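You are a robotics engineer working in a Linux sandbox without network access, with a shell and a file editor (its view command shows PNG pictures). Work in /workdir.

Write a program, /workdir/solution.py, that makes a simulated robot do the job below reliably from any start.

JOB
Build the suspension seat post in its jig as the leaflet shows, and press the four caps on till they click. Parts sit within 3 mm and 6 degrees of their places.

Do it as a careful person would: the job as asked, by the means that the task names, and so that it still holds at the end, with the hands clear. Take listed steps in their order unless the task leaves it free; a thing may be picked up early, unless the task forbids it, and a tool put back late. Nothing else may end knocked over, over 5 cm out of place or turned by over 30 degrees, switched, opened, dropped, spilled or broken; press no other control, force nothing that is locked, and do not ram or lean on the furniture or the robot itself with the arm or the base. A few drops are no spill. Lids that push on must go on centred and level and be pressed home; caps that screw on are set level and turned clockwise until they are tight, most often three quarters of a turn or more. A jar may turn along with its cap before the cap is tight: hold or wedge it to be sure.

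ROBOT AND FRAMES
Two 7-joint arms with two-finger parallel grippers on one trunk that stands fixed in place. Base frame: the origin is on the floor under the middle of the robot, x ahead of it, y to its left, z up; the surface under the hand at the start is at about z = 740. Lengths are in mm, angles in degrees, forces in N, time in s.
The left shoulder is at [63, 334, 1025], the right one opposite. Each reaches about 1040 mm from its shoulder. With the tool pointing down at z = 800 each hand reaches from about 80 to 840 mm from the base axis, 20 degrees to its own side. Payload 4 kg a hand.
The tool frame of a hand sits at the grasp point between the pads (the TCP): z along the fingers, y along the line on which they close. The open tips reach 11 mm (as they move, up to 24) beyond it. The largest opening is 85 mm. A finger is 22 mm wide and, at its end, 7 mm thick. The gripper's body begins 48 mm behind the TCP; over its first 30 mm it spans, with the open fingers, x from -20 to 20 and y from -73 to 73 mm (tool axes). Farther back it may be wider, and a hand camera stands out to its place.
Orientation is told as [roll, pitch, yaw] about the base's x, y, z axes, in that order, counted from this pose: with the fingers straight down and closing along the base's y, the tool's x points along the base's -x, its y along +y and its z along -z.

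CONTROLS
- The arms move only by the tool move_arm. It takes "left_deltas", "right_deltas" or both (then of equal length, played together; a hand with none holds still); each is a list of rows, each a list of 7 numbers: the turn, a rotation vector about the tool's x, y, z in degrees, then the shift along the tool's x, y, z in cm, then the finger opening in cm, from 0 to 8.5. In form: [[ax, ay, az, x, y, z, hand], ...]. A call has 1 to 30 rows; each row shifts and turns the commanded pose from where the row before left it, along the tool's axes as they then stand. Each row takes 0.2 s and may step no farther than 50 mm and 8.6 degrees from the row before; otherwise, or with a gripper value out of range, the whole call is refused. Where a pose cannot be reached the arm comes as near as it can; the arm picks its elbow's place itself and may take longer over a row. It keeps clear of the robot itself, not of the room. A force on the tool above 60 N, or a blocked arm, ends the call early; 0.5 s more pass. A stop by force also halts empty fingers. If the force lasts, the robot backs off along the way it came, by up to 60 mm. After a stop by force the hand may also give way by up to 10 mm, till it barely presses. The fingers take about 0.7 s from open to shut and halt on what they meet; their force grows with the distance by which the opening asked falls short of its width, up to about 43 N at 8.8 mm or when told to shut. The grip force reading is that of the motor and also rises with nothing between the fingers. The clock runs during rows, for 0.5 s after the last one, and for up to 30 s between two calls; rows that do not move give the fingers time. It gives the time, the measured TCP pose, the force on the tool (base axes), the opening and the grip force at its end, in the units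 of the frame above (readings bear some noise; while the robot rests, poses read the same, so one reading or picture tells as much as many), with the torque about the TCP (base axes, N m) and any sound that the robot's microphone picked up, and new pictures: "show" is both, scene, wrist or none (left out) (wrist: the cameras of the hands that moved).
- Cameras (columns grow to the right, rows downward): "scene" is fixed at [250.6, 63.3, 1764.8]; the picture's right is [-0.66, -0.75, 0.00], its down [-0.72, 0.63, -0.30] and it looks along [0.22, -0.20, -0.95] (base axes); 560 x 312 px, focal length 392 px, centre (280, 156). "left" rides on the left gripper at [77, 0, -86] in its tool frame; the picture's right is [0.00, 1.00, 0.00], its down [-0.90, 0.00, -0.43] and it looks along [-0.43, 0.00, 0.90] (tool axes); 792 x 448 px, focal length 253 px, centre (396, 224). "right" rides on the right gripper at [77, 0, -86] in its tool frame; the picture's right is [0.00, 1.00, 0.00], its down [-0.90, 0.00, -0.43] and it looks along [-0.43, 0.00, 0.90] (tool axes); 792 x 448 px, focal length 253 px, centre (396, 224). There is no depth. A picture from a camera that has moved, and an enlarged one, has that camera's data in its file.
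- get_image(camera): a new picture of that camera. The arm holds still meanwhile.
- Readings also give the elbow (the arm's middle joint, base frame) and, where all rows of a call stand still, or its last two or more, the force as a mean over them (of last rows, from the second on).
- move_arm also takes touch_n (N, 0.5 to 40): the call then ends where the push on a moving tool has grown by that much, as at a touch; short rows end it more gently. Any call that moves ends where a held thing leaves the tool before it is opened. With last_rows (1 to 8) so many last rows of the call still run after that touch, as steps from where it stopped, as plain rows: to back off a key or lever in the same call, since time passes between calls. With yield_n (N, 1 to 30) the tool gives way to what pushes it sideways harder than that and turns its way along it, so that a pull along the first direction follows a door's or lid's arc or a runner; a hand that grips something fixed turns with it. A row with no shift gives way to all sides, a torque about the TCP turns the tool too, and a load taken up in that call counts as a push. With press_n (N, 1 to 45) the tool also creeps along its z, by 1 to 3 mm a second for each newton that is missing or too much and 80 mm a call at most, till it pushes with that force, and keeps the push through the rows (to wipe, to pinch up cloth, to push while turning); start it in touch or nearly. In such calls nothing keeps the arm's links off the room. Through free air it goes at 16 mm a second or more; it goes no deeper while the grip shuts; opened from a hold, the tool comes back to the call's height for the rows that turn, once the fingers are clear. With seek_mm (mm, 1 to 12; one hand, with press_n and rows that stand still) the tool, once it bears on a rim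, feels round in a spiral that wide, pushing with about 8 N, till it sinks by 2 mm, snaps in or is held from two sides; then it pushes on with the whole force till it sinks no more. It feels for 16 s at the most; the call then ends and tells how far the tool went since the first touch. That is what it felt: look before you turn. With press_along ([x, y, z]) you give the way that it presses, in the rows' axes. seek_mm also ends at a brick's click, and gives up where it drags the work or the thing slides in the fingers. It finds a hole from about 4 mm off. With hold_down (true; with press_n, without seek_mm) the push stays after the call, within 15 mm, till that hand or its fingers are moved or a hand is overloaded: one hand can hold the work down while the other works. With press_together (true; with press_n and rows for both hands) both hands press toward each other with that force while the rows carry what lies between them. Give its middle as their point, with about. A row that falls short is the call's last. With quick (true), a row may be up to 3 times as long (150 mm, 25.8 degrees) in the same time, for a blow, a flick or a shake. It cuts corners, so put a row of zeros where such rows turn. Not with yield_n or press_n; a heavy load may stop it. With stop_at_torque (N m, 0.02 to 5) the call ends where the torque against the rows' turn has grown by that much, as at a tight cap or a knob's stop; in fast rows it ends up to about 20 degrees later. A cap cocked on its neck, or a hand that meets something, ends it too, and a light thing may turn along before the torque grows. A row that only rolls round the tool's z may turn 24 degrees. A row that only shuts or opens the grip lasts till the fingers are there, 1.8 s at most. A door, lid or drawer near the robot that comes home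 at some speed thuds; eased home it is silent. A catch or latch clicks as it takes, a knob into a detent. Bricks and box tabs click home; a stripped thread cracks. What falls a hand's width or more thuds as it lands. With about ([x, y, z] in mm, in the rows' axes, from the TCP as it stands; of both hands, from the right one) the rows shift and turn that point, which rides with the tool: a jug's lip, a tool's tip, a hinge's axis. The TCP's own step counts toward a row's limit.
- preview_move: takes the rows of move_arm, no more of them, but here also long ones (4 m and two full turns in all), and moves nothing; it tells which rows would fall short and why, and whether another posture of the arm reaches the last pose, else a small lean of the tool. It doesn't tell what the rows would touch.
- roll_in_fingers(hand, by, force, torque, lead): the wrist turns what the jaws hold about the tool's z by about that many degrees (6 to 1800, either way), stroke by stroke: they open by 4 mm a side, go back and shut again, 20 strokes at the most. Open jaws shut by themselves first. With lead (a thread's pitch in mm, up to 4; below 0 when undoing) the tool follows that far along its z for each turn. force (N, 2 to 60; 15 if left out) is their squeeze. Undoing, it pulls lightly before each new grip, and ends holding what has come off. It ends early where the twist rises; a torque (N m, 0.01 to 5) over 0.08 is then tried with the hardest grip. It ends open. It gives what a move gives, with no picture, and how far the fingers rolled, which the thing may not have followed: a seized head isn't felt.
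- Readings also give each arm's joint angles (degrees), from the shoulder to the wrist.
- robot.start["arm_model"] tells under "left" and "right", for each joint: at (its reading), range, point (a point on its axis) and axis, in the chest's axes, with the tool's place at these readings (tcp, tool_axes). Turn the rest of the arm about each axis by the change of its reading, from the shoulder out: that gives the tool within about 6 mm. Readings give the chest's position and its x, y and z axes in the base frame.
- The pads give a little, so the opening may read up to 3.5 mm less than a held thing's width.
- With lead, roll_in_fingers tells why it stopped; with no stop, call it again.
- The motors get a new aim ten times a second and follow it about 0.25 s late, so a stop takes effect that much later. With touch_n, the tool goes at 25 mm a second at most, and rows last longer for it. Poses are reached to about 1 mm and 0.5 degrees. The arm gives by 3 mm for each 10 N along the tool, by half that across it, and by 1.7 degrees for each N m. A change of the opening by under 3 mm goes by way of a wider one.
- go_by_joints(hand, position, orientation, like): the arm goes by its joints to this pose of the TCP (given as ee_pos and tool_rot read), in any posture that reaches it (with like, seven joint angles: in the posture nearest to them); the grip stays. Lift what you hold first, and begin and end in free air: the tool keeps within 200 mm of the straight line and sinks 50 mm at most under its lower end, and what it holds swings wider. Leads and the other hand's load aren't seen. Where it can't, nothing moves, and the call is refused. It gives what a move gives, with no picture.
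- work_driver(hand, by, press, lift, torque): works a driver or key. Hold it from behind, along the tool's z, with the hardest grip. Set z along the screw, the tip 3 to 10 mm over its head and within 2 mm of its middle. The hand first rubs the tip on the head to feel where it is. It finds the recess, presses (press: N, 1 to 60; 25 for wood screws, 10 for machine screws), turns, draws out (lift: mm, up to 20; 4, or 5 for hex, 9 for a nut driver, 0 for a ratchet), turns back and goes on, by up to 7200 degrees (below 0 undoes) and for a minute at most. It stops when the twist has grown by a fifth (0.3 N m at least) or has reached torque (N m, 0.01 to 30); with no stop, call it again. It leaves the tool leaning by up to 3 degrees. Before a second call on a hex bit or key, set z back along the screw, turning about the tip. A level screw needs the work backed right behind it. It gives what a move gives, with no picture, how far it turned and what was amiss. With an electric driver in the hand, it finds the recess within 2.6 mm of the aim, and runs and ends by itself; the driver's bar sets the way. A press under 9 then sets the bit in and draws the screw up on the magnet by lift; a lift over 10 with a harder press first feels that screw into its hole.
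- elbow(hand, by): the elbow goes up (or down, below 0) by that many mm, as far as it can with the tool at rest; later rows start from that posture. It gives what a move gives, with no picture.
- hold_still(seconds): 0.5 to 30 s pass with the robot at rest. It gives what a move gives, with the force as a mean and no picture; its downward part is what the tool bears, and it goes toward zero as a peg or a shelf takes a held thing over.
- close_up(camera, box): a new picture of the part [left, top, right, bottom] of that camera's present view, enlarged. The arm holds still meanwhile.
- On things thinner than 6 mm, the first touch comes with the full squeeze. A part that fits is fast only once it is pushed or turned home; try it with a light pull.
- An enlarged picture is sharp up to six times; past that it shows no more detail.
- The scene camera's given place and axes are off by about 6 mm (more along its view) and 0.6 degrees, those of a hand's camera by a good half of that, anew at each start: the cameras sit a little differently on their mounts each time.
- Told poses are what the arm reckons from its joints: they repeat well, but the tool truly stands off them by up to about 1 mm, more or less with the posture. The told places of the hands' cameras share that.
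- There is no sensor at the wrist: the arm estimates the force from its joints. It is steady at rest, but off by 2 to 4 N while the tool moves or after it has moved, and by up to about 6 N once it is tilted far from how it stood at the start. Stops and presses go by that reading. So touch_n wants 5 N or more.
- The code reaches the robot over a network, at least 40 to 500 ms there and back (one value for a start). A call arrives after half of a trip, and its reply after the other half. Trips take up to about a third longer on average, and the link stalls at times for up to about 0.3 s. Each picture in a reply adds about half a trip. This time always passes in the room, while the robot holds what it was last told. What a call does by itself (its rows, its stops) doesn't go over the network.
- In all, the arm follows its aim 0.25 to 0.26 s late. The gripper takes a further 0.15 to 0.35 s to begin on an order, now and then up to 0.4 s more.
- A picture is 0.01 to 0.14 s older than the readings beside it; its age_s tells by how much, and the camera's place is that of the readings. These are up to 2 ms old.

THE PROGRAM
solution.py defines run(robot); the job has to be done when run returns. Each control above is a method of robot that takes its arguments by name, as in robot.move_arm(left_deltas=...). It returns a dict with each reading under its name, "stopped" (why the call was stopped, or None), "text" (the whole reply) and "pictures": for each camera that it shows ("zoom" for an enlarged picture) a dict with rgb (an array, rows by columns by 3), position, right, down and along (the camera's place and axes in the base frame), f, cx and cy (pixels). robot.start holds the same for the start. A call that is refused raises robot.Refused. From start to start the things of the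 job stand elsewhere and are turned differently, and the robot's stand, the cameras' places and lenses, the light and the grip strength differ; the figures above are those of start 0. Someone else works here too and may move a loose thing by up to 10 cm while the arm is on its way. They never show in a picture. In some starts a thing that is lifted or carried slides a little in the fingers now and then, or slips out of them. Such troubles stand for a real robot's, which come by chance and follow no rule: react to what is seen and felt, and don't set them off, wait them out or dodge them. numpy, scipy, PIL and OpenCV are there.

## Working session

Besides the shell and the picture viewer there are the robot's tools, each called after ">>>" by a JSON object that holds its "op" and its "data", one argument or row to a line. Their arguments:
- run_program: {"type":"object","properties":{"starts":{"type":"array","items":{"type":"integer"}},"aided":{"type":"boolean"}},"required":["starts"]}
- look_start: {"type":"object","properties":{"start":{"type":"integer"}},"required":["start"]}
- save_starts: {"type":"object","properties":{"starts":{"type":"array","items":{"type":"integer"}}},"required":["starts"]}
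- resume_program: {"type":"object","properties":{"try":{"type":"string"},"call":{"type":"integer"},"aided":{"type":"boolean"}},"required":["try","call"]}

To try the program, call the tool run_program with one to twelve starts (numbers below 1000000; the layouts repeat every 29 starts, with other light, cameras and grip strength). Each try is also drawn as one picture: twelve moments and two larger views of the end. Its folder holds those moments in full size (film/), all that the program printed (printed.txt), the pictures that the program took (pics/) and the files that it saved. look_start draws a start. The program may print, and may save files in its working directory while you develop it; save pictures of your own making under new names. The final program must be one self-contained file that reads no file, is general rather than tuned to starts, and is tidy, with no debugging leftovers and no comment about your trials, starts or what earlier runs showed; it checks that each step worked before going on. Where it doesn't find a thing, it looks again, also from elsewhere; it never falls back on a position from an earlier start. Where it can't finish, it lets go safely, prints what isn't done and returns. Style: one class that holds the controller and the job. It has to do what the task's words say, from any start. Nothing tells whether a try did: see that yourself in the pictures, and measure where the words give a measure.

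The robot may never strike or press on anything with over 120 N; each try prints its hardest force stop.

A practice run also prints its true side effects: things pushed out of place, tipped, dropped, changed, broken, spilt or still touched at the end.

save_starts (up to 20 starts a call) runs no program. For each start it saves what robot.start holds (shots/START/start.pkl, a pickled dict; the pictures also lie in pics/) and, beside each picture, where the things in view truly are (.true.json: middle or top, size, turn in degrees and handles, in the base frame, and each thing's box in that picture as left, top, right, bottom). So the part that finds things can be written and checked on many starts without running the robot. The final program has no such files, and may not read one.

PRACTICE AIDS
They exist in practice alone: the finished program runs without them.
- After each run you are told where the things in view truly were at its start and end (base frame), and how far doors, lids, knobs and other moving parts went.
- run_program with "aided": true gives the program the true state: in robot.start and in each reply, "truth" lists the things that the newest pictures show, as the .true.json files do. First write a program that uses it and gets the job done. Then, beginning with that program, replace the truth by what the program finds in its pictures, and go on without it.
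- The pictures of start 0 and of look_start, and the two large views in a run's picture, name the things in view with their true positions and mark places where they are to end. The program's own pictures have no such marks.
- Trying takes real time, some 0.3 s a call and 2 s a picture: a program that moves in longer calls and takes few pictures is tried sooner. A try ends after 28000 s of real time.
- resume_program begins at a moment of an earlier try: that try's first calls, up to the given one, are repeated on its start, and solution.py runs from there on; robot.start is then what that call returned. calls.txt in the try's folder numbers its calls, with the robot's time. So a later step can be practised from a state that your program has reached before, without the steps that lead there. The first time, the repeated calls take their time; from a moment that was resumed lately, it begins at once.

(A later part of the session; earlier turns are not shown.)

```bash
cd /workdir && wc -l src/*.py && ls && ls runs 2>/dev/null | tail -20; nproc
```

```text
  327 src/a_geometry.py
  230 src/b_vision.py
  239 src/c_search.py
  259 src/d_motion.py
  573 src/e_job.py
 1628 total
__pycache__
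data
dev
pics
runs
shots
solution.py
src
start0
tab.py
014_start11
014_start12
014_start14
014_start16
014_start20
014_start21
014_start22
014_start23
014_start25
014_start4
015_start2
015_start3
015_start5
015_start6
016_start0
016_start10
016_start13
016_start15
016_start17
016_start7
2
```

```bash
cd /workdir && cat src/e_job.py
```

```text
# ---------------------------------------------------------------- the job

class SeatPostBuilder:
    """Controls the arms and builds the post. A step that goes wrong raises RuntimeError."""

    def __init__(self, robot):
        self.robot = robot
        self.now = robot.start
        self.opening = dict.fromkeys(SIDE, 85.)
        self.lens = {hand: robot.start['pictures'][hand] for hand in SIDE}
        self.mount = {hand: inv(self.tool(hand)) @ told_camera(self.lens[hand]) for hand in SIDE}
        self.jig = {}          # the jig's pose as each arm reckons it
        self.hand = None       # the arm at work; the other one is parked
        self.held = None       # the part in its fingers
        self.leaflet = None
        self.clutter = []
        self.loose = []        # parts seen lying about, the clearest first
        self.refuted = []      # sightings that a close look did not bear out
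        self.hints = []        # places near which a part went astray
        self.astray = set()    # the kinds of such parts
        self.failed = []       # tool poses of grips that came to nothing
        self.built = set()     # the steps that are done
        self.clicked = False   # whether the latest push was answered by a click

    # ------------------------------------------------------------ moving

    def tool(self, hand=None):
        hand = hand or self.hand
        return tool_pose(self.now[hand + '_ee_pos'], *self.now[hand + '_tool_rot'][::-1])

    def width(self):
        return self.now[self.hand + '_gripper_width']

    def last_joint(self, hand):
        return self.now[hand + '_joint angles'][6]

    def send(self, steps, **options):
        """One move of the arm at work, given as small twists in the tool's frame."""
        opening = self.opening[self.hand] / 10
        rows = [[*map(float, np.r_[np.degrees(x[3:]), x[:3] / 10, opening])] for x in steps]
        self.now = self.robot.move_arm(**{self.hand + '_deltas': rows}, **options)
        heard = [line for line in self.now['text'].splitlines() if line.startswith('heard')]
        self.clicked |= any(word in line for line in heard for word in ('snap', 'click'))
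        if self.held and self.width() < self.held.grip.width - 6:
            part, self.held = self.held, None
            self.note_loss(part.kind, self.tool() @ part.hold)
            raise RuntimeError(f'the {part.kind} slipped out of the fingers')
        if self.now['stopped'] and not options:
            raise RuntimeError(f'the arm was stopped: {self.now["stopped"]}')

    def follow(self, poses, step=None, **options):
        """Moves the tool through poses; with options it may stop short of the last."""
        while poses:
            path = [self.tool()] + subdivide(self.tool(), poses, step or (33 if self.held else 45))
            self.send([untwist(inv(a) @ b) for a, b in zip(path[:30], path[1:])], **options)
            poses = [] if self.now['stopped'] else path[31:]

    def reach(self, poses):
        """Follows poses through free air and makes sure that the tool is at the last one."""
        self.follow(poses)
        shift, turn = apart(self.tool(), poses[-1])
        if shift > 12 or turn > 6:
            raise RuntimeError('the arm does not reach its aim')
        if shift > .7 or turn > .5:
            self.follow(poses[-1:])

    def travel(self, T, exact=True):
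        """Goes over all that stands in the way to a pose, or if not exact, to as low as is safe."""
        cloud = [HAND_SKIN, finger_cloud(20, round(max(20, self.opening[self.hand], self.width())))]
        if self.held:
            cloud += solids(self.held.kind, self.held.hold)
        start = to_polar(self.hand, self.tool(), self.last_joint(self.hand))
        end = to_polar(self.hand, T, joints(self.hand, T)[0][6])
        heights = widen(height_map(self.obstacles()), 14) + 17
        poses = route(self.hand, start, end, heights, np.vstack(cloud))
        if exact:
            self.reach(poses + [T])
        else:
            self.follow(poses)

    def lower(self, T, step, force):
        """Goes down to a pose until it touches; tells how far above it the tool stopped."""
        self.follow([T], step, touch_n=force)
        return self.tool()[2, 3] - T[2, 3]

    def press(self, force, **options):
        down = [*map(float, -self.tool()[2, :3])]
        self.send(np.zeros((5, 6)), press_n=force, press_along=down, **options)

    def set_fingers(self, opening):
        self.opening[self.hand] = opening
        self.send(np.zeros((1, 6)))

    def let_go(self):
        width, self.held = self.width(), None
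        self.set_fingers(min(85, width + RELEASE_BY + 1))

    def use(self, hand):
        """Makes an arm the one at work, after parking the other."""
        if self.hand not in (hand, None):
            self.travel(PARKING[self.hand])
        self.hand = hand

    def nearest_hand(self, at):
        return min(SIDE, key=lambda hand: norm(at - SHOULDER[hand]) - 100 * (hand == self.hand))

    def unfold(self):
        """Brings both arms from any posture to their parking places, elbows up."""
        waiting = ['right', 'left']
        for hand in waiting * 2:
            T = PARKING[hand]
            try:
                if hand in waiting:
                    self.now = self.robot.go_by_joints(
                        hand=hand, position=T[:3, 3].tolist(), like=joints(hand, T)[0].tolist(),
                        orientation=angles(T @ DOWNWARD)[::-1].tolist())
                    waiting.remove(hand)
            except self.robot.Refused:
                continue
        for self.hand in waiting:
            self.travel(PARKING[self.hand])

    # ------------------------------------------------------------ what is where

    def frame(self):
        return self.jig.get(self.hand, next(iter(self.jig.values())))

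    def on_plate(self, at, margin=0):
        x, y, _ = put(inv(self.frame()), at)
        return abs(x) < 60 + margin and -68 - margin < y < 90 + margin

    def fitted(self):
        return [(STEPS[step][0], self.frame() @ STEPS[step][1]) for step in self.built]

    def assembly(self):
        return [body for part in self.fitted() for body in solids(*part)]

    def fixed(self):
        return [put(self.frame(), body) for body in SLABS + FIXTURES + FENCES] + self.assembly()

    def obstacles(self, but=None):
        bodies = self.fixed() + self.clutter if self.jig else []
        for kind in NEEDED:
            bodies += [body for rank, part in enumerate(self.parts(kind))
                       if part is not but and (part.score > .6 or rank < self.missing(kind))
                       for body in solids(kind, part.pose)]
        return bodies + (solids('leaflet', self.leaflet) if self.leaflet is not None else [])

    def ground(self):
        return widen(height_map(self.fixed()), -2)

    def parts(self, kind):
        return [part for part in self.loose if part.kind == kind]

    def forget(self, part):
        self.loose = [other for other in self.loose if other is not part]

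    def note_loss(self, kind, T):
        self.hints.append(middle(kind, T))
        self.astray.add(kind)

    def missing(self, kind):
        return NEEDED[kind] - sum(STEPS[step][0] == kind for step in self.built)

    # ------------------------------------------------------------ looking

    def picture(self, at, span):
        """A view from the working hand, enlarged to so many mm round a point."""
        lens, tool = self.lens[self.hand], self.tool()
        camera, size = tool @ self.mount[self.hand], np.array(np.shape(lens['rgb'])[1::-1])
        q = put(inv(camera), at)
        box = np.round(size * np.clip(lens['f'] * span / q[2] / size[0], 1 / 6, 1))
        corner = np.array([lens['cx'], lens['cy']]) + lens['f'] * q[:2] / q[2] - box / 2
        corner = np.clip(np.round(corner), 0, size - box)
        reply = self.robot.close_up(camera=self.hand, box=[*map(int, np.r_[corner, corner + box])])
        fingers = [put(tool, block(*part)) for part in finger_boxes(self.width())]
        view = make_view(reply['pictures']['zoom'], camera, q[2], fingers)
        view.tool, view.hand = tool, self.hand
        return view

    def look_from(self, at, yaw, height, slant, span):
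        """Brings the camera to a height over a point, set back by a slant, and takes a picture."""
        T = tool_pose(put(pose(at, yaw), [height * np.tan(np.radians(slant)) - 77, 0, height - 86]),
                      yaw)
        polar = eased(to_polar(self.hand, T, joints(self.hand, T)[0][6]))
        self.travel(from_polar(self.hand, polar), exact=False)
        return self.picture(at, span)

    def seen_jig(self, view, bodies=()):
        """The jig's pose as a close view shows it, past the assembly and other solids."""
        view = without(view, cover(view, [*self.assembly(), *bodies], 4))
        return refine([view], 'jig', self.frame(), (.5, .5, .2, .02, .02, .25), (1.5, .8))[1]

    def two_views(self, at, yaw, height, slant, span):
        """Views of a point from two sides, each set right by what it shows of the jig."""
        for _ in range(2):
            view = self.look_from(at, yaw, height, slant, span)
            view.camera = self.frame() @ inv(self.seen_jig(view)) @ view.camera
            yield view
            yaw += np.copysign(85, -SIDE[self.hand] * self.last_joint(self.hand))

    def find_board(self):
        """The jig's rough pose: from the first pictures, or else from others, taken higher up."""
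        views = [make_view(picture, told_camera(picture), 400)
                 for picture in self.robot.start['pictures'].values()]
        for hand in ('left', 'right', None):
            score, jig = find_board(views)
            if score > .7:
                return jig
            if hand:
                self.use(hand)
                yaw = -90 * SIDE[hand]
                views.append(self.look_from((450, -200 * SIDE[hand], TABLE_Z), yaw, 460, 10, 2000))
        raise RuntimeError('the work board is not to be seen')

    def sweep(self, hand):
        """Pictures of this arm's half of the table, from its far end to the jig."""
        self.use(hand)
        jig, side = self.frame(), -SIDE[hand]
        return [self.look_from(put(jig, [80, 22 + side * y, -14]), angles(jig)[0] + side * 90,
                               400, 9, 570) for y in (400, 240, 80)]

    def calibrate(self, far_view):
        """Finds the hand camera's true place, and the jig's, from five views of the jig."""
        hand, side = self.hand, -SIDE[self.hand]
        score, T = locate_jig(far_view, self.frame())
        sightings = [(far_view, T)] if score > .45 else []
        jig = pose((*T[:2, 3], JIG_Z), angles(T)[0]) if sightings else self.frame()
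        swing = to_polar(hand, jig, 0)[1]
        for yaw, height, slant in (100, 200, 20), (180, 260, 25), (180, 170, 8), (260, 200, 20):
            view = self.look_from(jig[:3, 3], swing + side * yaw, height, slant, height * 1.25)
            score, T = locate_jig(view, jig)
            sightings += [(view, T)] if score > .45 else []
        if len(sightings) < 3:
            raise RuntimeError('the jig is not to be seen clearly')
        self.mount[hand], self.jig[hand] = calibrate(sightings, self.mount[hand], jig)

    def get_ready(self):
        """Finds the jig, the leaflet's stand and the parts."""
        self.unfold()
        self.jig = dict(rough=self.find_board())
        views, wide = [], []
        for hand in ('left', 'right'):
            views += self.sweep(hand)
            wide.append(self.picture(self.frame()[:3, 3], 5000))
            self.calibrate(views[-1])
            self.jig.pop('rough', None)
        for view in views + wide:
            view.camera = view.tool @ self.mount[view.hand]
        score, leaflet = find_leaflet(wide, self.frame())
        self.leaflet = leaflet if score > .4 else None
        self.take_stock(views)

    def take_stock(self, views, thorough=False):
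        """Searches pictures for parts, the large ones first; if thorough, for known ones too."""
        ground = self.ground()
        for view in views:
            register(view, self.jig[view.hand])
            self.clutter += clutter(view)
        for kinds, view in product(SEARCH_ORDER, views):
            sure = [part for part in self.loose
                    if part.score > SHAPES[part.kind].likely + .25 * (part.kind in ROUND)]
            known = self.assembly()
            known += [body for part in sure for body in solids(part.kind, part.pose)]
            if self.leaflet is not None:
                known += solids('leaflet', refine([view], 'leaflet', self.leaflet,
                                                  (3, 3, .3, .1, .1, .5), (6, 3, 2))[1])
            counted = [] if thorough else [part.kind for part in sure]
            kinds = [kind for kind in kinds if counted.count(kind) < self.missing(kind)]
            found = search(view, kinds, self.jig[view.hand], ground, known) if kinds else []
            self.loose = merge(self.loose, [part for part in found if part.score > .6 or all(
                norm(middle(part.kind, part.pose) - at) > 12 for at in self.refuted)])

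    def search_near(self, at, thorough=False):
        """Looks anew at the surroundings of a point, from two sides."""
        at = np.r_[at[:2], BOARD_Z]
        self.use(self.nearest_hand(at))
        swing = to_polar(self.hand, pose(at), 0)[1]
        self.take_stock([self.look_from(at, swing - SIDE[self.hand] * yaw, 290, 14, 480)
                         for yaw in (120, 210)], thorough)

    def search_fallen(self, at):
        """Looks round a point for a missing part that hangs on the jig, or a tumbled cradle."""
        at, views = np.r_[at[:2], JIG_Z + 15], []
        shifts = sorted(product(range(-60, 61, 30), range(-60, 61, 30), [0]), key=norm)
        for kind, spot in product(self.astray, at + shifts):
            missing = sum(part.score > .6 for part in self.parts(kind)) < self.missing(kind)
            if missing and (kind == 'cradle' or self.on_plate(spot, 15)):
                yaw = angles(self.tool() @ DOWNWARD)[0]
                views = views or list(self.two_views(at, yaw, 240, 13, 370))
                score, T = find_stray(views, kind, spot, self.ground(), self.fitted())
                if score > .45:
                    self.loose = merge(self.loose, [Record(kind=kind, pose=T, score=score)])

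    def search_spots(self, near):
        """Points all over the open table, the nearest first."""
        spots = put(self.frame(), list(product((0, 190, 380), range(-480, 600, 200), [-14])))
        spots = spots[height_at(widen(height_map(self.obstacles()), 30), spots) < BOARD_Z + 90]
        return sorted(spots, key=lambda spot: norm(spot - near))

    def inspect(self, part, plan):
        """Measures a loose part from close by, from two sides unless it stands plainly.

        Tells whether it is there; if not, it is forgotten.
        """
        kind, ground, at = part.kind, self.ground(), middle(part.kind, part.pose)
        self.use(plan.hand if plan else self.nearest_hand(at))
        swing = to_polar(self.hand, pose(at), 0)[1]
        yaw = angles(plan.tool @ DOWNWARD)[0] if plan else swing - 140 * SIDE[self.hand]
        span, radius = 4 * SHAPES[kind].span + 70, SHAPES[kind].span / 2 + 12
        height, least = {'pin': 205, 'post': 215}.get(kind, 190), max(.46, SHAPES[kind].likely)
        if self.on_plate(at) or kind == 'cradle' and kind in self.astray:
            views = list(self.two_views(at, yaw, height, 18, span + 40))
            score, T = find_stray(views, kind, at, ground, self.fitted())
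        else:
            views = [self.look_from(at, yaw, height, 5 if kind == 'post' else 21, span)]
            score, T = best_fit(views, kind, at, radius, ground)
            around = height_at(ground, (middle(kind, T) if score else at) + SURROUNDINGS)
            if score < least + .1 or lean(T) > 2 or kind in ROUND and np.ptp(around) > 3:
                turn = np.copysign(70, -SIDE[self.hand] * self.last_joint(self.hand))
                views.append(self.look_from(at, yaw + turn, height, 21, span))
                score, T = max((best_fit(order, kind, at, radius, ground)
                                for order in (views, views[::-1])), key=lambda fit: fit[0])
        if score > least and any(stands_out(view, kind, T) for view in views):
            part.pose, part.score = tidied(kind, T), max(score, .7)
            self.loose = merge(self.loose, [])
            return True
        self.forget(part)
        self.refuted.append(at)
        if part.score > .5:
            self.note_loss(kind, part.pose)
        return False

    def in_the_way(self, step):
        """The loose parts on the plate, and those that a step's part would lie on or shut in."""
        kind, place = STEPS[step]
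        taken = widen(height_map(solids(kind, self.frame() @ place)), 14)
        return [part for part in self.loose if part.score > .5 and part.kind != 'post' and (
            self.on_plate(middle(part.kind, part.pose))
            or np.any(height_at(taken, np.vstack(solids(part.kind, part.pose))) > TABLE_Z))]

    def choose(self, step):
        """The next part to move for a step, as measured by the arm that takes it, and a plan."""
        kind, blocked, spots = STEPS[step][0], [], None
        for _ in range(40):
            parts = [part for part in self.in_the_way(step) + self.parts(kind)
                     if all(part is not other for other in blocked)]
            if self.hints:
                at = self.hints.pop()
                self.hints = [other for other in self.hints if norm((other - at)[:2]) > 35]
                self.search_near(at, thorough=True)
                self.search_fallen(at)
            elif parts:
                part = parts[0]
                if not self.inspect(part, self.plan(part, step)):
                    continue
                plan = self.plan(part, step)
                if plan and plan.hand != self.hand:
                    plan = self.inspect(part, plan) and self.plan(part, step, [self.hand])
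                if plan:
                    return part, plan
                blocked.append(part)
            elif len(self.parts(kind)) >= self.missing(kind):
                raise RuntimeError(f'the fingers have no room at the {kind}')
            else:
                spots = self.search_spots(self.tool()[:3, 3]) if spots is None else spots
                if not spots:
                    break
                self.search_near(spots.pop(0))
                if not spots:
                    self.note_loss(kind, self.frame())
        raise LookupError(f'no loose {kind} is to be found')

    # ------------------------------------------------------------ handling

    def plan(self, part, step, hands=SIDE):
        """The best grip for bringing a part to its place, or else to where it is easier to take."""
        kind, place = part.kind, STEPS[step][1]
        room = make_room(self.obstacles(but=part) + TRUNK)
        part.pose = tidied(kind, part.pose)
        spots = free_spots(self.frame(), room.fingers[0], middle(kind, part.pose),
                           32 if kind in ROUND else 50)
        ways = [None] if kind == STEPS[step][0] else []
        best = None
        for tilt, hand in product([*ways, *RESTING_TILTS[kind]], hands):
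            extra = (0 if tilt is None else 70 + tilt) + 15 * (hand != self.hand)
            if best and best.cost < extra + 20:
                continue
            goals = (self.jig[hand] @ place @ spins(kind) if tilt is None
                     else rests(hand, kind, tilt, spots, room))
            for grip in GRIPS[kind][:1 if tilt is None else None]:
                plan = plan_pick(hand, part, grip, goals, room, self.last_joint(hand),
                                 self.failed, tilt is not None)
                if plan and (not best or plan.cost + extra < best.cost):
                    best, plan.cost = plan, plan.cost + extra
        return best

    def take(self, part, plan):
        """Closes the fingers on a loose part."""
        grip = plan.grip
        self.opening[self.hand] = grip.width + plan.opening
        self.travel(raised(plan.tool, 42))
        if self.lower(plan.tool, 5, 8) > 2.5:
            self.note_loss(part.kind, part.pose)
            raise RuntimeError(f'the fingers met something above the {part.kind}')
        if self.now['stopped']:
            self.follow([raised(self.tool(), .8)])
        self.set_fingers(0)
        if not -4 < self.width() - grip.width < 2.5:
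            self.set_fingers(grip.width + plan.opening)
            self.inspect(part, plan)
            raise RuntimeError(f'the fingers did not close on the {part.kind}')
        miss = (inv(self.tool()) @ plan.tool @ plan.hold - plan.hold)[:3, 3]
        self.forget(part)
        self.held = Record(kind=part.kind, hold=pose(miss * [1, 0, 1]) @ plan.hold,
                           grip=grip, origin=part.pose, taken=plan.tool)

    def line_up(self, goal):
        """Carries the held part to just above a pose and measures how it sits in the fingers."""
        held = self.held
        outline = np.vstack(solids(held.kind, goal))
        clear = np.max(height_at(widen(height_map(self.obstacles()), 6), outline) - outline[:, 2])
        self.travel(raised(goal @ inv(held.hold), clear + 14))
        span = 2 * SHAPES[held.kind].span + 115
        view = self.picture(middle(held.kind, self.tool() @ held.hold), span)
        held.hold = locate_held(view, held.kind, held.hold, held.grip)
        return view, clear + 6

    def set_down(self, tool):
        """Lowers the held part toward a tool pose till it stands, and lets go."""
        kind, hold = self.held.kind, self.held.hold
        self.lower(raised(tool, -4), 2, 6)
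        if self.now['stopped']:
            self.follow([raised(self.tool(), .5)])
        self.let_go()
        self.loose.insert(0, Record(kind=kind, pose=tool @ hold, score=1))
        self.follow([raised(self.tool(), 45)], 15)

    def put_aside(self, goal):
        """Leaves the held part at a pose on the board."""
        self.line_up(goal)
        tool = goal @ inv(self.held.hold)
        self.reach([raised(tool, 12)])
        self.set_down(tool)

    def put_back(self):
        """Returns the held part to where it was taken from."""
        held = self.held
        shift = middle(held.kind, held.origin) - middle(held.kind, held.taken @ held.hold)
        tool = pose(shift) @ held.taken
        self.travel(raised(tool, 20))
        self.set_down(tool)

    def insert(self, goal):
        """Lowers the held part into its place, and lets go once it or the fingertips are down."""
        kind, width = self.held.kind, self.held.grip.width
        for attempt in range(3):
            view, clear = self.line_up(goal)
            jig = self.seen_jig(view, solids(kind, view.tool @ self.held.hold))
            tool = jig @ inv(self.frame()) @ goal @ inv(self.held.hold)
            tips = put(tool, finger_cloud(width, width))
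            tool = raised(tool, max(0, goal[2, 3] - 1 - tips[:, 2].min()))
            self.reach([raised(tool, clear)])
            self.clicked = False
            gap = self.lower(raised(tool, -5), 3, 7) - 5
            if kind == 'cap' or gap > 1.5:
                self.press(25 if kind == 'cap' and gap < 6 else 10 if kind == 'link' else 16)
            if attempt == 2 and self.tool()[2, 3] - tool[2, 3] > 3.5 and not self.clicked:
                self.press(12, seek_mm=4)
            gap = self.tool()[2, 3] - tool[2, 3]
            if gap < 3.5 or self.clicked:
                self.let_go()
                return
            self.follow([raised(self.tool(), max(4, clear + 8 - gap))], 6)
        self.note_loss(kind, goal)
        raise RuntimeError(f'the {kind} does not go into its place')

    def press_cap(self, goal):
        """Pushes on a cap with the shut fingertips; tells whether it is home."""
        yaw = angles(self.tool() @ DOWNWARD)[0]
        tool = tool_pose(put(goal, UP * (SHAPES['cap'].height + finger_reach(0))), yaw)
        self.opening[self.hand] = 0
        self.travel(raised(tool, 18))
        self.clicked = False
        self.lower(raised(tool, -3), 2, 6)
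        self.press(40)
        home = self.clicked or abs(self.tool()[2, 3] - tool[2, 3]) < 1.2
        self.follow([raised(self.tool(), 25)])
        return home

    def is_seated(self, step, felt):
        """Looks whether a part lies in its place; one view may do if it was felt to go home."""
        kind, place = STEPS[step]
        goal, yaw, views = self.frame() @ place, angles(self.tool() @ DOWNWARD)[0], []
        at = middle(kind, goal)
        for view in self.two_views(at, yaw, 180, 21, 4 * SHAPES[kind].span + 70):
            views.append(view)
            slack = (1, 1, .5, 1, 1, 1) if len(views) == 1 else (2, 2, 3, 5, 5, 2)
            score, T = refine(views, kind, goal, slack)
            if (felt or len(views) == 2) and score > .4 and lean(T) < 5:
                if norm((middle(kind, T) - at) * [1, 1, 1.4]) < 3:
                    return True
        return False

    def confirm(self, step, felt=False):
        """Counts a step as done or not by where its part lies; a cap has to be home, too."""
        kind, place = STEPS[step]
        done = self.is_seated(step, felt)
        if kind == 'cap':
            done = felt and self.clicked or done and self.press_cap(self.frame() @ place)
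        self.built = self.built | {step} if done else self.built - {step}
        if not done:
            self.note_loss(kind, self.frame() @ place)
        return done

    def advance(self, step):
        """Takes a part, and either fits it or leaves it where it serves the next try better."""
        part, plan = self.choose(step)
        self.failed.append(plan.tool)
        self.take(part, plan)
        if plan.rest:
            self.put_aside(plan.release @ plan.hold)
        else:
            self.insert(plan.release @ plan.hold)
            if not self.confirm(step, felt=True):
                raise RuntimeError(f'the {part.kind} is not in its place')
        self.failed.pop()

    def recover(self, step):
        """Frees the hand; after a mishap at the jig, checks that step and the pins that stand free."""
        if self.held:
            self.put_back()
        if any(self.on_plate(at, 45) for at in self.hints):
            free = [pin for pin in self.built if pin < 4 and 4 + pin % 2 not in self.built]
            if all([self.confirm(other) for other in [step] + free]):
                self.hints = []

    def build(self):
        self.get_ready()
        tries = [0] * len(STEPS)
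        while len(self.built) < len(STEPS):
            step = min(set(range(len(STEPS))) - self.built)
            tries[step] += 1
            if tries[step] > 12:
                raise RuntimeError(f'the {STEPS[step][0]} could not be fitted')
            try:
                built = set(self.built)
                self.recover(step)
                if built == self.built:
                    self.advance(step)
            except (RuntimeError, LookupError, self.robot.Refused) as trouble:
                print(f'Step {step + 1}: {trouble}.')
                tries[step] += 4 * isinstance(trouble, LookupError)

    def run(self):
        try:
            self.build()
            print('The seat post is built and its four caps are on.')
        except (RuntimeError, self.robot.Refused) as trouble:
            left = ', '.join(kind for step, (kind, _) in enumerate(STEPS) if step not in self.built)
            print(f'Not finished: {trouble}. Still to be fitted: {left}.')
        try:
            if self.held:
                self.put_back()
            self.use(None)
        except (RuntimeError, self.robot.Refused) as trouble:
            print(f'The arm is not parked: {trouble}.')


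def run(robot):
    SeatPostBuilder(robot).run()
```

```bash
cd /workdir && cat dev/lg.sh && sh dev/lg.sh 016_start15 | grep -n -B22 -A10 "left the tool" | cut -c1-170 | head -70
```

```text
# a run's log, compact: sh lg.sh RUN
grep -v "^stock\|  plan \|^cal\|!! \(advance\|reach\|insert\)" /workdir/runs/$1/log.txt | sed 's/stopped in row [0-9]* ([a-z]* hand): //; s/the force on the tool changed/touch/; s/  */ /g; s/ prior ERR.*//' | cut -c1-170
123- took 795.4 19.7 [ 0.7 0. 25.3] [-90. -0. 180.]
124- held link pic 108 0.75 shift [ 0.2 -0.1 -0. ] turn [ 0. -0.1 0.1] ERR [-0.5 0.7 -0.1] tilt 0/1
125- mv 803.1 {'touch_n': 7} [405.7, -73.3, 821.9] F [1.6, 1.4, 3.1] w 19.7 touch 
126-DONE step 9 link 805.7 pic 109 0.73 ERR [-0.2 0.4 -1. ] tilt 0/0 cpu 247
127- inspect link pic 110 0.87 [ 574.8 -274.5 761.5] [ 0.1 0. -0.1] ERR [-0.2 0.5 0.5] tilt 0/0
128- mv 812.9 {'touch_n': 8} [574.4, -273.9, 785.2] F [1.4, 0.8, 1.4] w 33.1 
129- took 814.7 19.7 [-0.2 0. 24.4] [ 90. -0. 180.]
130- held link pic 111 0.57 shift [-0.3 0. 0. ] turn [ 0. -0. -0.1] ERR [-0.1 0.2 2. ] tilt 0/3
131- mv 822.2 {'touch_n': 7} [453.8, -70.7, 823.6] F [1.9, 2.0, 1.0] w 19.7 touch 
132- mv 823.8 {'press_n': 10} [454.4, -71.4, 822.1] F [1.0, 0.2, 9.3] w 19.7 
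133-DONE step 10 link 826.7 pic 112 0.74 ERR [-1.2 0.4 -1. ] tilt 0/0 cpu 248
134- inspect cap pic 114 0.95 [415.6 297.1 749.9] [-142.6 -0. 0. ] ERR [-1.4 0.1 -2.3] tilt 0/0
135- mv 846.1 {'touch_n': 8} [414.3, 295.9, 777.2] F [0.8, 0.7, 2.5] w 31.7 
136- took 847.2 18.0 [-1.1 0. 27.3] [180. 6. 180.]
137- held cap pic 115 0.65 shift [-1.1 -0.1 -0. ] turn [ 0. -0. 0.] ERR [-1.7 -0.4 -3.9] tilt 0/2
138- mv 856.4 {'touch_n': 7} [389.9, -40.0, 826.7] F [-1.1, 1.5, 1.9] w 18.0 touch ['heard: snap']
139- mv 858.0 {'press_n': 25} [390.3, -39.1, 826.1] F [-3.9, -2.8, 26.0] w 18.0 
140-DONE step 11 cap 860.8 click pic 116 0.95 ERR [-1. 0.1 -0.2] tilt 0/0 cpu 255
141- inspect cap pic 118 0.88 [685.4 -12.2 752.8] [-166. 0. 180.] ERR [-0.6 -0.2 0. ] tilt 180/180
142- mv 879.6 {'touch_n': 8} [671.2, -8.9, 762.8] F [1.4, 0.6, 2.6] w 30.7 
143- took 881.0 17.5 [ 0.5 0. 17.8] [ 0. -54. 0.]
144- held cap pic 119 0.84 shift [-0.8 -0.2 -0. ] turn [-0. -0. -0.] ERR [-0.4 0.1 -0.1] tilt 90/90
145: mv 892.7 {} [597.6, 18.8, 793.4] F [2.6, 1.3, 2.7] w 0.0 the held thing left the tool; 
146: !! search_near 892.7 the arm was stopped: the held thing left the tool; the commanded pose is now the measured one
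147: !! choose 892.7 the arm was stopped: the held thing left the tool; the commanded pose is now the measured one
148- inspect cap pic 121 0.97 [335.2 116.6 751.1] [-127.9 -0. 0. ] ERR [-0.8 -0.4 -1.1] tilt 0/0
149- mv 913.2 {'touch_n': 8} [334.7, 116.9, 777.7] F [1.9, -0.6, 0.8] w 30.7 
150- took 914.5 18.0 [-0.2 0. 26.9] [180. -0. 180.]
151-FORCED DROP step 12 cap 30
152-NOT step 12 cap 927.4 click pic 123 0.17 ERR [ 16. -13.9 4.8] tilt 0/0 cpu 268
153- search_near 936.0 None
154- stray cap pics [126, 127] 0.51 [422.4 -31. 797.5] [ 47.4 42. -28.9] ERR [-0.3 -0.3 -1.9] tilt 49/0 cpu 1
155- stray cap pics [126, 127] 0.50 [422.1 -25.3 798.2] [ 1. 14.5 7.8] ERR [ 0.7 -0.1 0.7] tilt 16/0 cpu 1
156- stray cap pics [126, 127] 0.48 [422.1 -25.3 797.9] [ 0.9 11.8 8.8] ERR [ 0.4 -0.3 0.5] tilt 15/0 cpu 1
157- stray cap pics [126, 127] 0.54 [422.1 -25.6 798.4] [ 0.2 18.5 0.7] ERR [1. 0.3 0.8] tilt 18/0 cpu 1
```

```bash
cd /workdir && cat src/c_search.py
```

```text
# ---------------------------------------------------------------- the ground

CELL, CORNER, CELLS = 2., np.array([-200., -900.]), np.array([700, 900])


def height_map(bodies, under=None):
    """The height of the top of convex solids at each place, over the table or another map."""
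    heights = np.full(CELLS[::-1], TABLE_Z, np.float32) if under is None else under.copy()
    above = heights.copy()
    for body in sorted(bodies, key=lambda body: body[:, 2].max()):
        hull = cv2.convexHull(np.int32((body[:, :2] - CORNER) / CELL * 8 + .5))
        cv2.fillConvexPoly(above, hull, float(body[:, 2].max()), shift=3)
    return np.maximum(heights, above)


def height_at(heights, points):
    at = np.clip((points[..., :2] - CORNER) / CELL + .5, 0, CELLS - 1).astype(int)
    return heights[at[..., 1], at[..., 0]]


def widen(heights, by):
    size = 2 * round(abs(by) / CELL) + 1
    disc = cv2.getStructuringElement(cv2.MORPH_ELLIPSE, (size, size))
    return (cv2.dilate if by > 0 else cv2.erode)(heights, disc)


def clearance(heights, points):
    """How far points stay above the heights; below 0 where they sink in."""
    return np.min(points[..., 2] - height_at(heights, points), -1)


def settle(view, kind, T, ground):
    """Moves a pose along its line of sight until the thing rests on the ground."""
    ray = middle(kind, T) - view.camera[:3, 3]
    shifts = np.arange(-70, 70, .7)[:, None] * ray / -ray[2]
    gap = clearance(ground, np.vstack(solids(kind, T))[::3] + shifts[:, None])
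    last = max(np.argmax(gap < 0) - 1, 0)
    return pose(shifts[last] + min(gap[last], .7) * ray / -ray[2]) @ T


# ---------------------------------------------------------------- finding things

SEARCH_ORDER = ['link'], ['damper'], ['post', 'cradle'], ['pin', 'cap']
SURROUNDINGS = skin(-20, 20, -20, 20, 0, 0, 4)
SLOPES = [(0, roll) for roll in (0, 12, -12, 25, -25, 38, -38)] + [(20, 0), (-20, 0)]
TUMBLES = [(tilt, roll) for tilt, step in ((0, 30), (30, 36), (-30, 36), (65, 90), (-65, 90),
                                           (90, 360), (-90, 360)) for roll in range(0, 360, step)]


def best_of(trials, count):
    return sorted(trials, key=lambda trial: -trial[0])[:count]


def find_board(views):
    """The jig's rough pose, from the green of the board and the red of the links on it."""
    x, y = np.meshgrid(np.arange(-100, 1100, 8.), np.arange(-900, 900, 8.))
    points = np.dstack([x, y, np.full(x.shape, BOARD_Z)])
    green, red = np.zeros((2, *x.shape), np.float32)
    for view in views:
        pixels = np.float32(project(view, points)[0])
        r, g, b = np.moveaxis(np.log(cv2.blur(view.rgb, (3, 3)) + 8.), 2, 0)
        tint = g - (r + b) / 2
        tint = np.clip((tint - np.percentile(tint, 30)) / .08, 0, 1)
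        green = np.maximum(green, cv2.remap(np.float32(tint), pixels, None, cv2.INTER_LINEAR))
        red = np.maximum(red, cv2.remap(np.float32(view.red), pixels, None, cv2.INTER_LINEAR))
    best = -np.inf, None
    for yaw in range(0, 360, 3):
        masks = np.zeros((2, 131, 131), np.float32)
        wider = np.add(BOARD, [-40, 40, -40, 40])
        for layer, box, value in ((0, wider, -1), (0, BOARD, 1), (0, PLATE, -1), (1, RACK, 2)):
            corners = put(pose(yaw=yaw), block(*box, 0, 0))[:4, :2]
            cv2.fillConvexPoly(masks[layer], np.int32(corners + 65 * 8), value, shift=3)
        total = sum(cv2.filter2D(image, -1, mask, borderType=cv2.BORDER_CONSTANT)
                    for image, mask in zip((green, red), masks))
        _, top, _, (column, row) = cv2.minMaxLoc(total)
        if top > best[0]:
            best = top, pose((x[row, column], y[row, column], JIG_Z), yaw)
    return best[0] / 3000, best[1]


def find_leaflet(views, jig):
    """Score and pose of the leaflet's stand behind the board."""
    trials = []
    for view in views:
        found = [slide(view, 'leaflet', jig @ pose((x, y, TABLE_Z - JIG_Z), yaw), 25)
                 for x in range(260, 390, 40) for y in range(-60, 230, 40)
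                 for yaw in range(-21, 22, 3)]
        trials += best_of(found, 6)
    return max((refine(views, 'leaflet', T, (15, 15, .3, .1, .1, 4), (12, 6, 3, 2))
                for _, T in trials), key=lambda fit: fit[0])


def fit_on(views, kind, T, ground, free):
    """Refines the pose of a thing that rests on the ground, with so much freedom to lean."""
    spin = .01 if kind in ROUND and abs(T[2, 2]) > .999 else 6
    turns, axes = (free + .1, free + .1, spin), pose(yaw=angles(T)[0])
    rise = .4 if len(views) == 1 else 3
    T = refine(views, kind, T, (3, 3, rise, *turns), (3, 1.5), axes)[1]
    if len(views) == 1:
        T = settle(views[0], kind, T, ground)
        return refine(views, kind, T, (3, 3, rise, *turns), (1.2, .6), axes)
    gap = clearance(ground, np.vstack(solids(kind, T)))
    if abs(gap) < 4.5:
        T, rise = raised(T, -gap), .2
    T = refine(views, kind, T, (3, 3, rise, *turns), (1.5, 1.2), axes)[1]
    scores = [refine([view], kind, T, (.7, .7, .1, .1, .1, .1), (1.2, .6))[0] for view in views]
    return np.mean(scores), T


def best_fit(views, kind, at, radius, ground):
    """Score and pose of the best fit of a thing near a point, in whatever attitude."""
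    shape, view, trials = SHAPES[kind], views[0], []
    near = height_at(ground, at + skin(-radius, radius, -radius, radius, 0, 0, 4))
    levels, counts = np.unique(near.round(), return_counts=True)
    lower = [np.minimum(ground, level) for level, count in zip(levels[:-1], counts)
             if count > .08 * len(near) and kind in ROUND]
    for tilt, step in shape.attitudes + (shape.leanings if np.ptp(near) > 3 else []):
        at = middle(kind, settle(view, kind, resting(kind, at, 0, tilt), ground))
        poses = [slide(view, kind, resting(kind, at, yaw, tilt), radius)
                 for yaw in range(0, 180 if kind == 'link' else 360, step)]
        ways = [(ground, 8)]
        if (tilt, step) in shape.attitudes:
            ways += [(under, 0) for under in [ground] + lower]
        trials += [(rough, T, *way) for rough, T in best_of(poses, 2) for way in ways]
    least = max(.25, .65 * max(trial[0] for trial in trials))
    fits = [(-np.inf, 0, None)]
    for rough, T, under, free in trials:
        if rough > least:
            score, T = fit_on(views, kind, settle(view, kind, T, under), under, free)
            points = np.vstack(solids(kind, T))
            hangs = kind in ROUND and height_at(ground, middle(kind, T)) < points[:, 2].min() - 3
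            doubt = .16 - .05 * len(views) if free else .1 * (hangs or clearance(ground, points) < -3)
            fits.append((score - doubt + .1 * (lean(T) > 120), score, T))
    return best_of(fits, 1)[0][1:]


def find_stray(views, kind, at, ground, fitted):
    """Score and pose of a thing that may have fallen anyhow near a point, from two views."""
    shape, trials = SHAPES[kind], []
    views = [without(view, outlines(view, fitted)) for view in views]
    turns = [(yaw, tilt, 0) for tilt, step in shape.attitudes + shape.leanings
             for yaw in range(0, 360, step)]
    if kind not in ROUND:
        turns = [(yaw, *slope) for yaw in range(0, 180 if kind == 'link' else 360, 6)
                 for slope in (TUMBLES if kind == 'cradle' else SLOPES)]
    near = height_at(ground, at + SURROUNDINGS * 1.7)
    for turn, level in product(turns, np.arange(near.min(), near.max() + 3, 15)):
        T = resting(kind, at, *turn)
        rough, T = slide(views[0], kind, raised(T, level - solids(kind, T)[0][:, 2].min()), 17)
        if rough > .22:
            trials.append((rough + slide(views[1], kind, T, 3)[0], T))
    trials = [(*refine(views, kind, T, (4, 4, 8, free + .1, free + .1, 4), (5, 3, 2)), free)
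              for _, T in best_of(trials, 40) for free in ((8, 0) if lean(T) < 1 else (8,))]
    fits = [(-np.inf, 0, None)]
    for _, T, free in best_of(trials, 8):
        score, T = fit_on(views, kind, T, ground, free)
        if all(other != kind or norm(middle(kind, T) - middle(kind, place)) > 5
               for other, place in fitted):
            fits.append((score - .05 * bool(free), score, T))
    return best_of(fits, 1)[0][1:]


def stands_out(view, kind, T):
    """Whether a cap is darker than what is round it, and a damper the only yellow there."""
    pixels = project(view, solids(kind, T)[0 if kind == 'post' else -1])[0]
    if (pixels < 0).any() or (pixels > view.size).any():
        return False
    body = cover(view, solids(kind, T))
    around = cover(view, solids(kind, T), max(2, int(np.sqrt(body.sum()) / 5))) & ~body
    light = view.rgb.max(2)
    if kind == 'cap':
        return np.mean(light[around] > 1.12 * np.median(light[body])) > .3
    return kind != 'damper' or view.yellow[around].mean() < .4


def clutter(view):
    """Solids for yellow things too large to be the damper."""
    count, labels, stats, _ = cv2.connectedComponentsWithStats(np.uint8(view.yellow))
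    bodies = []
    for label in np.flatnonzero(stats[1:, cv2.CC_STAT_AREA] > 300) + 1:
        hull = cv2.convexHull(cv2.findNonZero(np.uint8(labels == label)))[:, 0]
        outline = on_level(view, hull, TABLE_Z + 25)[:, :2]
        if cv2.contourArea(np.float32(outline)) > 3500:
            bodies.append(prism(outline, TABLE_Z, TABLE_Z + 60))
    return bodies


def in_holders(view, jig):
    """The pins that stand in their holders."""
    fits = [refine([view], 'pin', jig @ pose(at - 9 * UP), (1, 1, .3, .1, .1, .01))
            for at in HOLDERS]
    return [Record(kind='pin', pose=T, score=score) for score, T in fits if score > .33]


def search(view, kinds, jig, ground, known):
    """Finds things of like kinds on the table, apart from the solids known."""
    scale = view.f / norm(on_level(view, view.centre, BOARD_Z) - view.camera[:3, 3])
    rim, size = round(2.2 * scale), int(SHAPES[kinds[-1]].span * scale)
    pixels = np.dstack(np.meshgrid(*map(np.arange, view.size)))
    x, y, _ = np.moveaxis(put(inv(jig), on_level(view, pixels, TABLE_Z)), 2, 0)
    table = (x > TABLE[0]) & (x < TABLE[1]) & (y > TABLE[2]) & (y < TABLE[3])
    lines = cover(view, [put(jig, body) for body in RIMS + FIXTURES + FENCES], rim)
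    lines |= cover(view, clutter(view), 2 * rim)
    found = in_holders(view, jig) if 'pin' in kinds else []
    known = known + [body for part in found for body in solids(part.kind, part.pose)]
    view = without(view, cover(view, known, rim) | lines & (kinds[0] in ('pin', 'cap')))
    edges = view.grey & ~lines & (cv2.resize(np.max(view.clear, 0), tuple(view.size)) > .45)
    mask = {'link': view.red, 'damper': view.yellow}.get(kinds[0], edges) & table & ~view.blind
    mass = cv2.GaussianBlur(np.float32(mask), (0, 0), size / 3)
    for _ in range(20):
        _, top, _, seed = cv2.minMaxLoc(mass * ~view.blind)
        if top < .1:
            break
        cv2.circle(mass, seed, size, 0, -1)
        at = on_level(view, seed, height_at(ground, on_level(view, seed, BOARD_Z)) + 8)
        fits = []
        for kind in kinds:
            score, T = best_fit([view], kind, at, SHAPES[kind].span + 5, ground)
            if kind == 'pin' and 0 < score < .45:  # a faint pin still fills its outline with edges
                body = cover(view, solids(kind, T))
                score = min(.45, score + .3 * (mask[body].sum() / (body.sum() + 1) - .3))
            if score > SHAPES[kind].likely and stands_out(view, kind, T):
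                fits.append(Record(kind=kind, pose=T, score=score))
        if fits:
            found.append(max(fits, key=lambda part: part.score - SHAPES[part.kind].likely))
            view = without(view, cover(view, solids(found[-1].kind, found[-1].pose), rim))
    return found


def merge(parts, found):
    """Adds new findings to a list; of two at one place the clearer one stays."""
    kept = []
    for part in sorted(parts + found, key=lambda part: SHAPES[part.kind].likely - part.score):
        at = middle(part.kind, part.pose)
        if all(norm((at - middle(other.kind, other.pose))[:2]) > 16 for other in kept):
            kept.append(part)
    return kept
```

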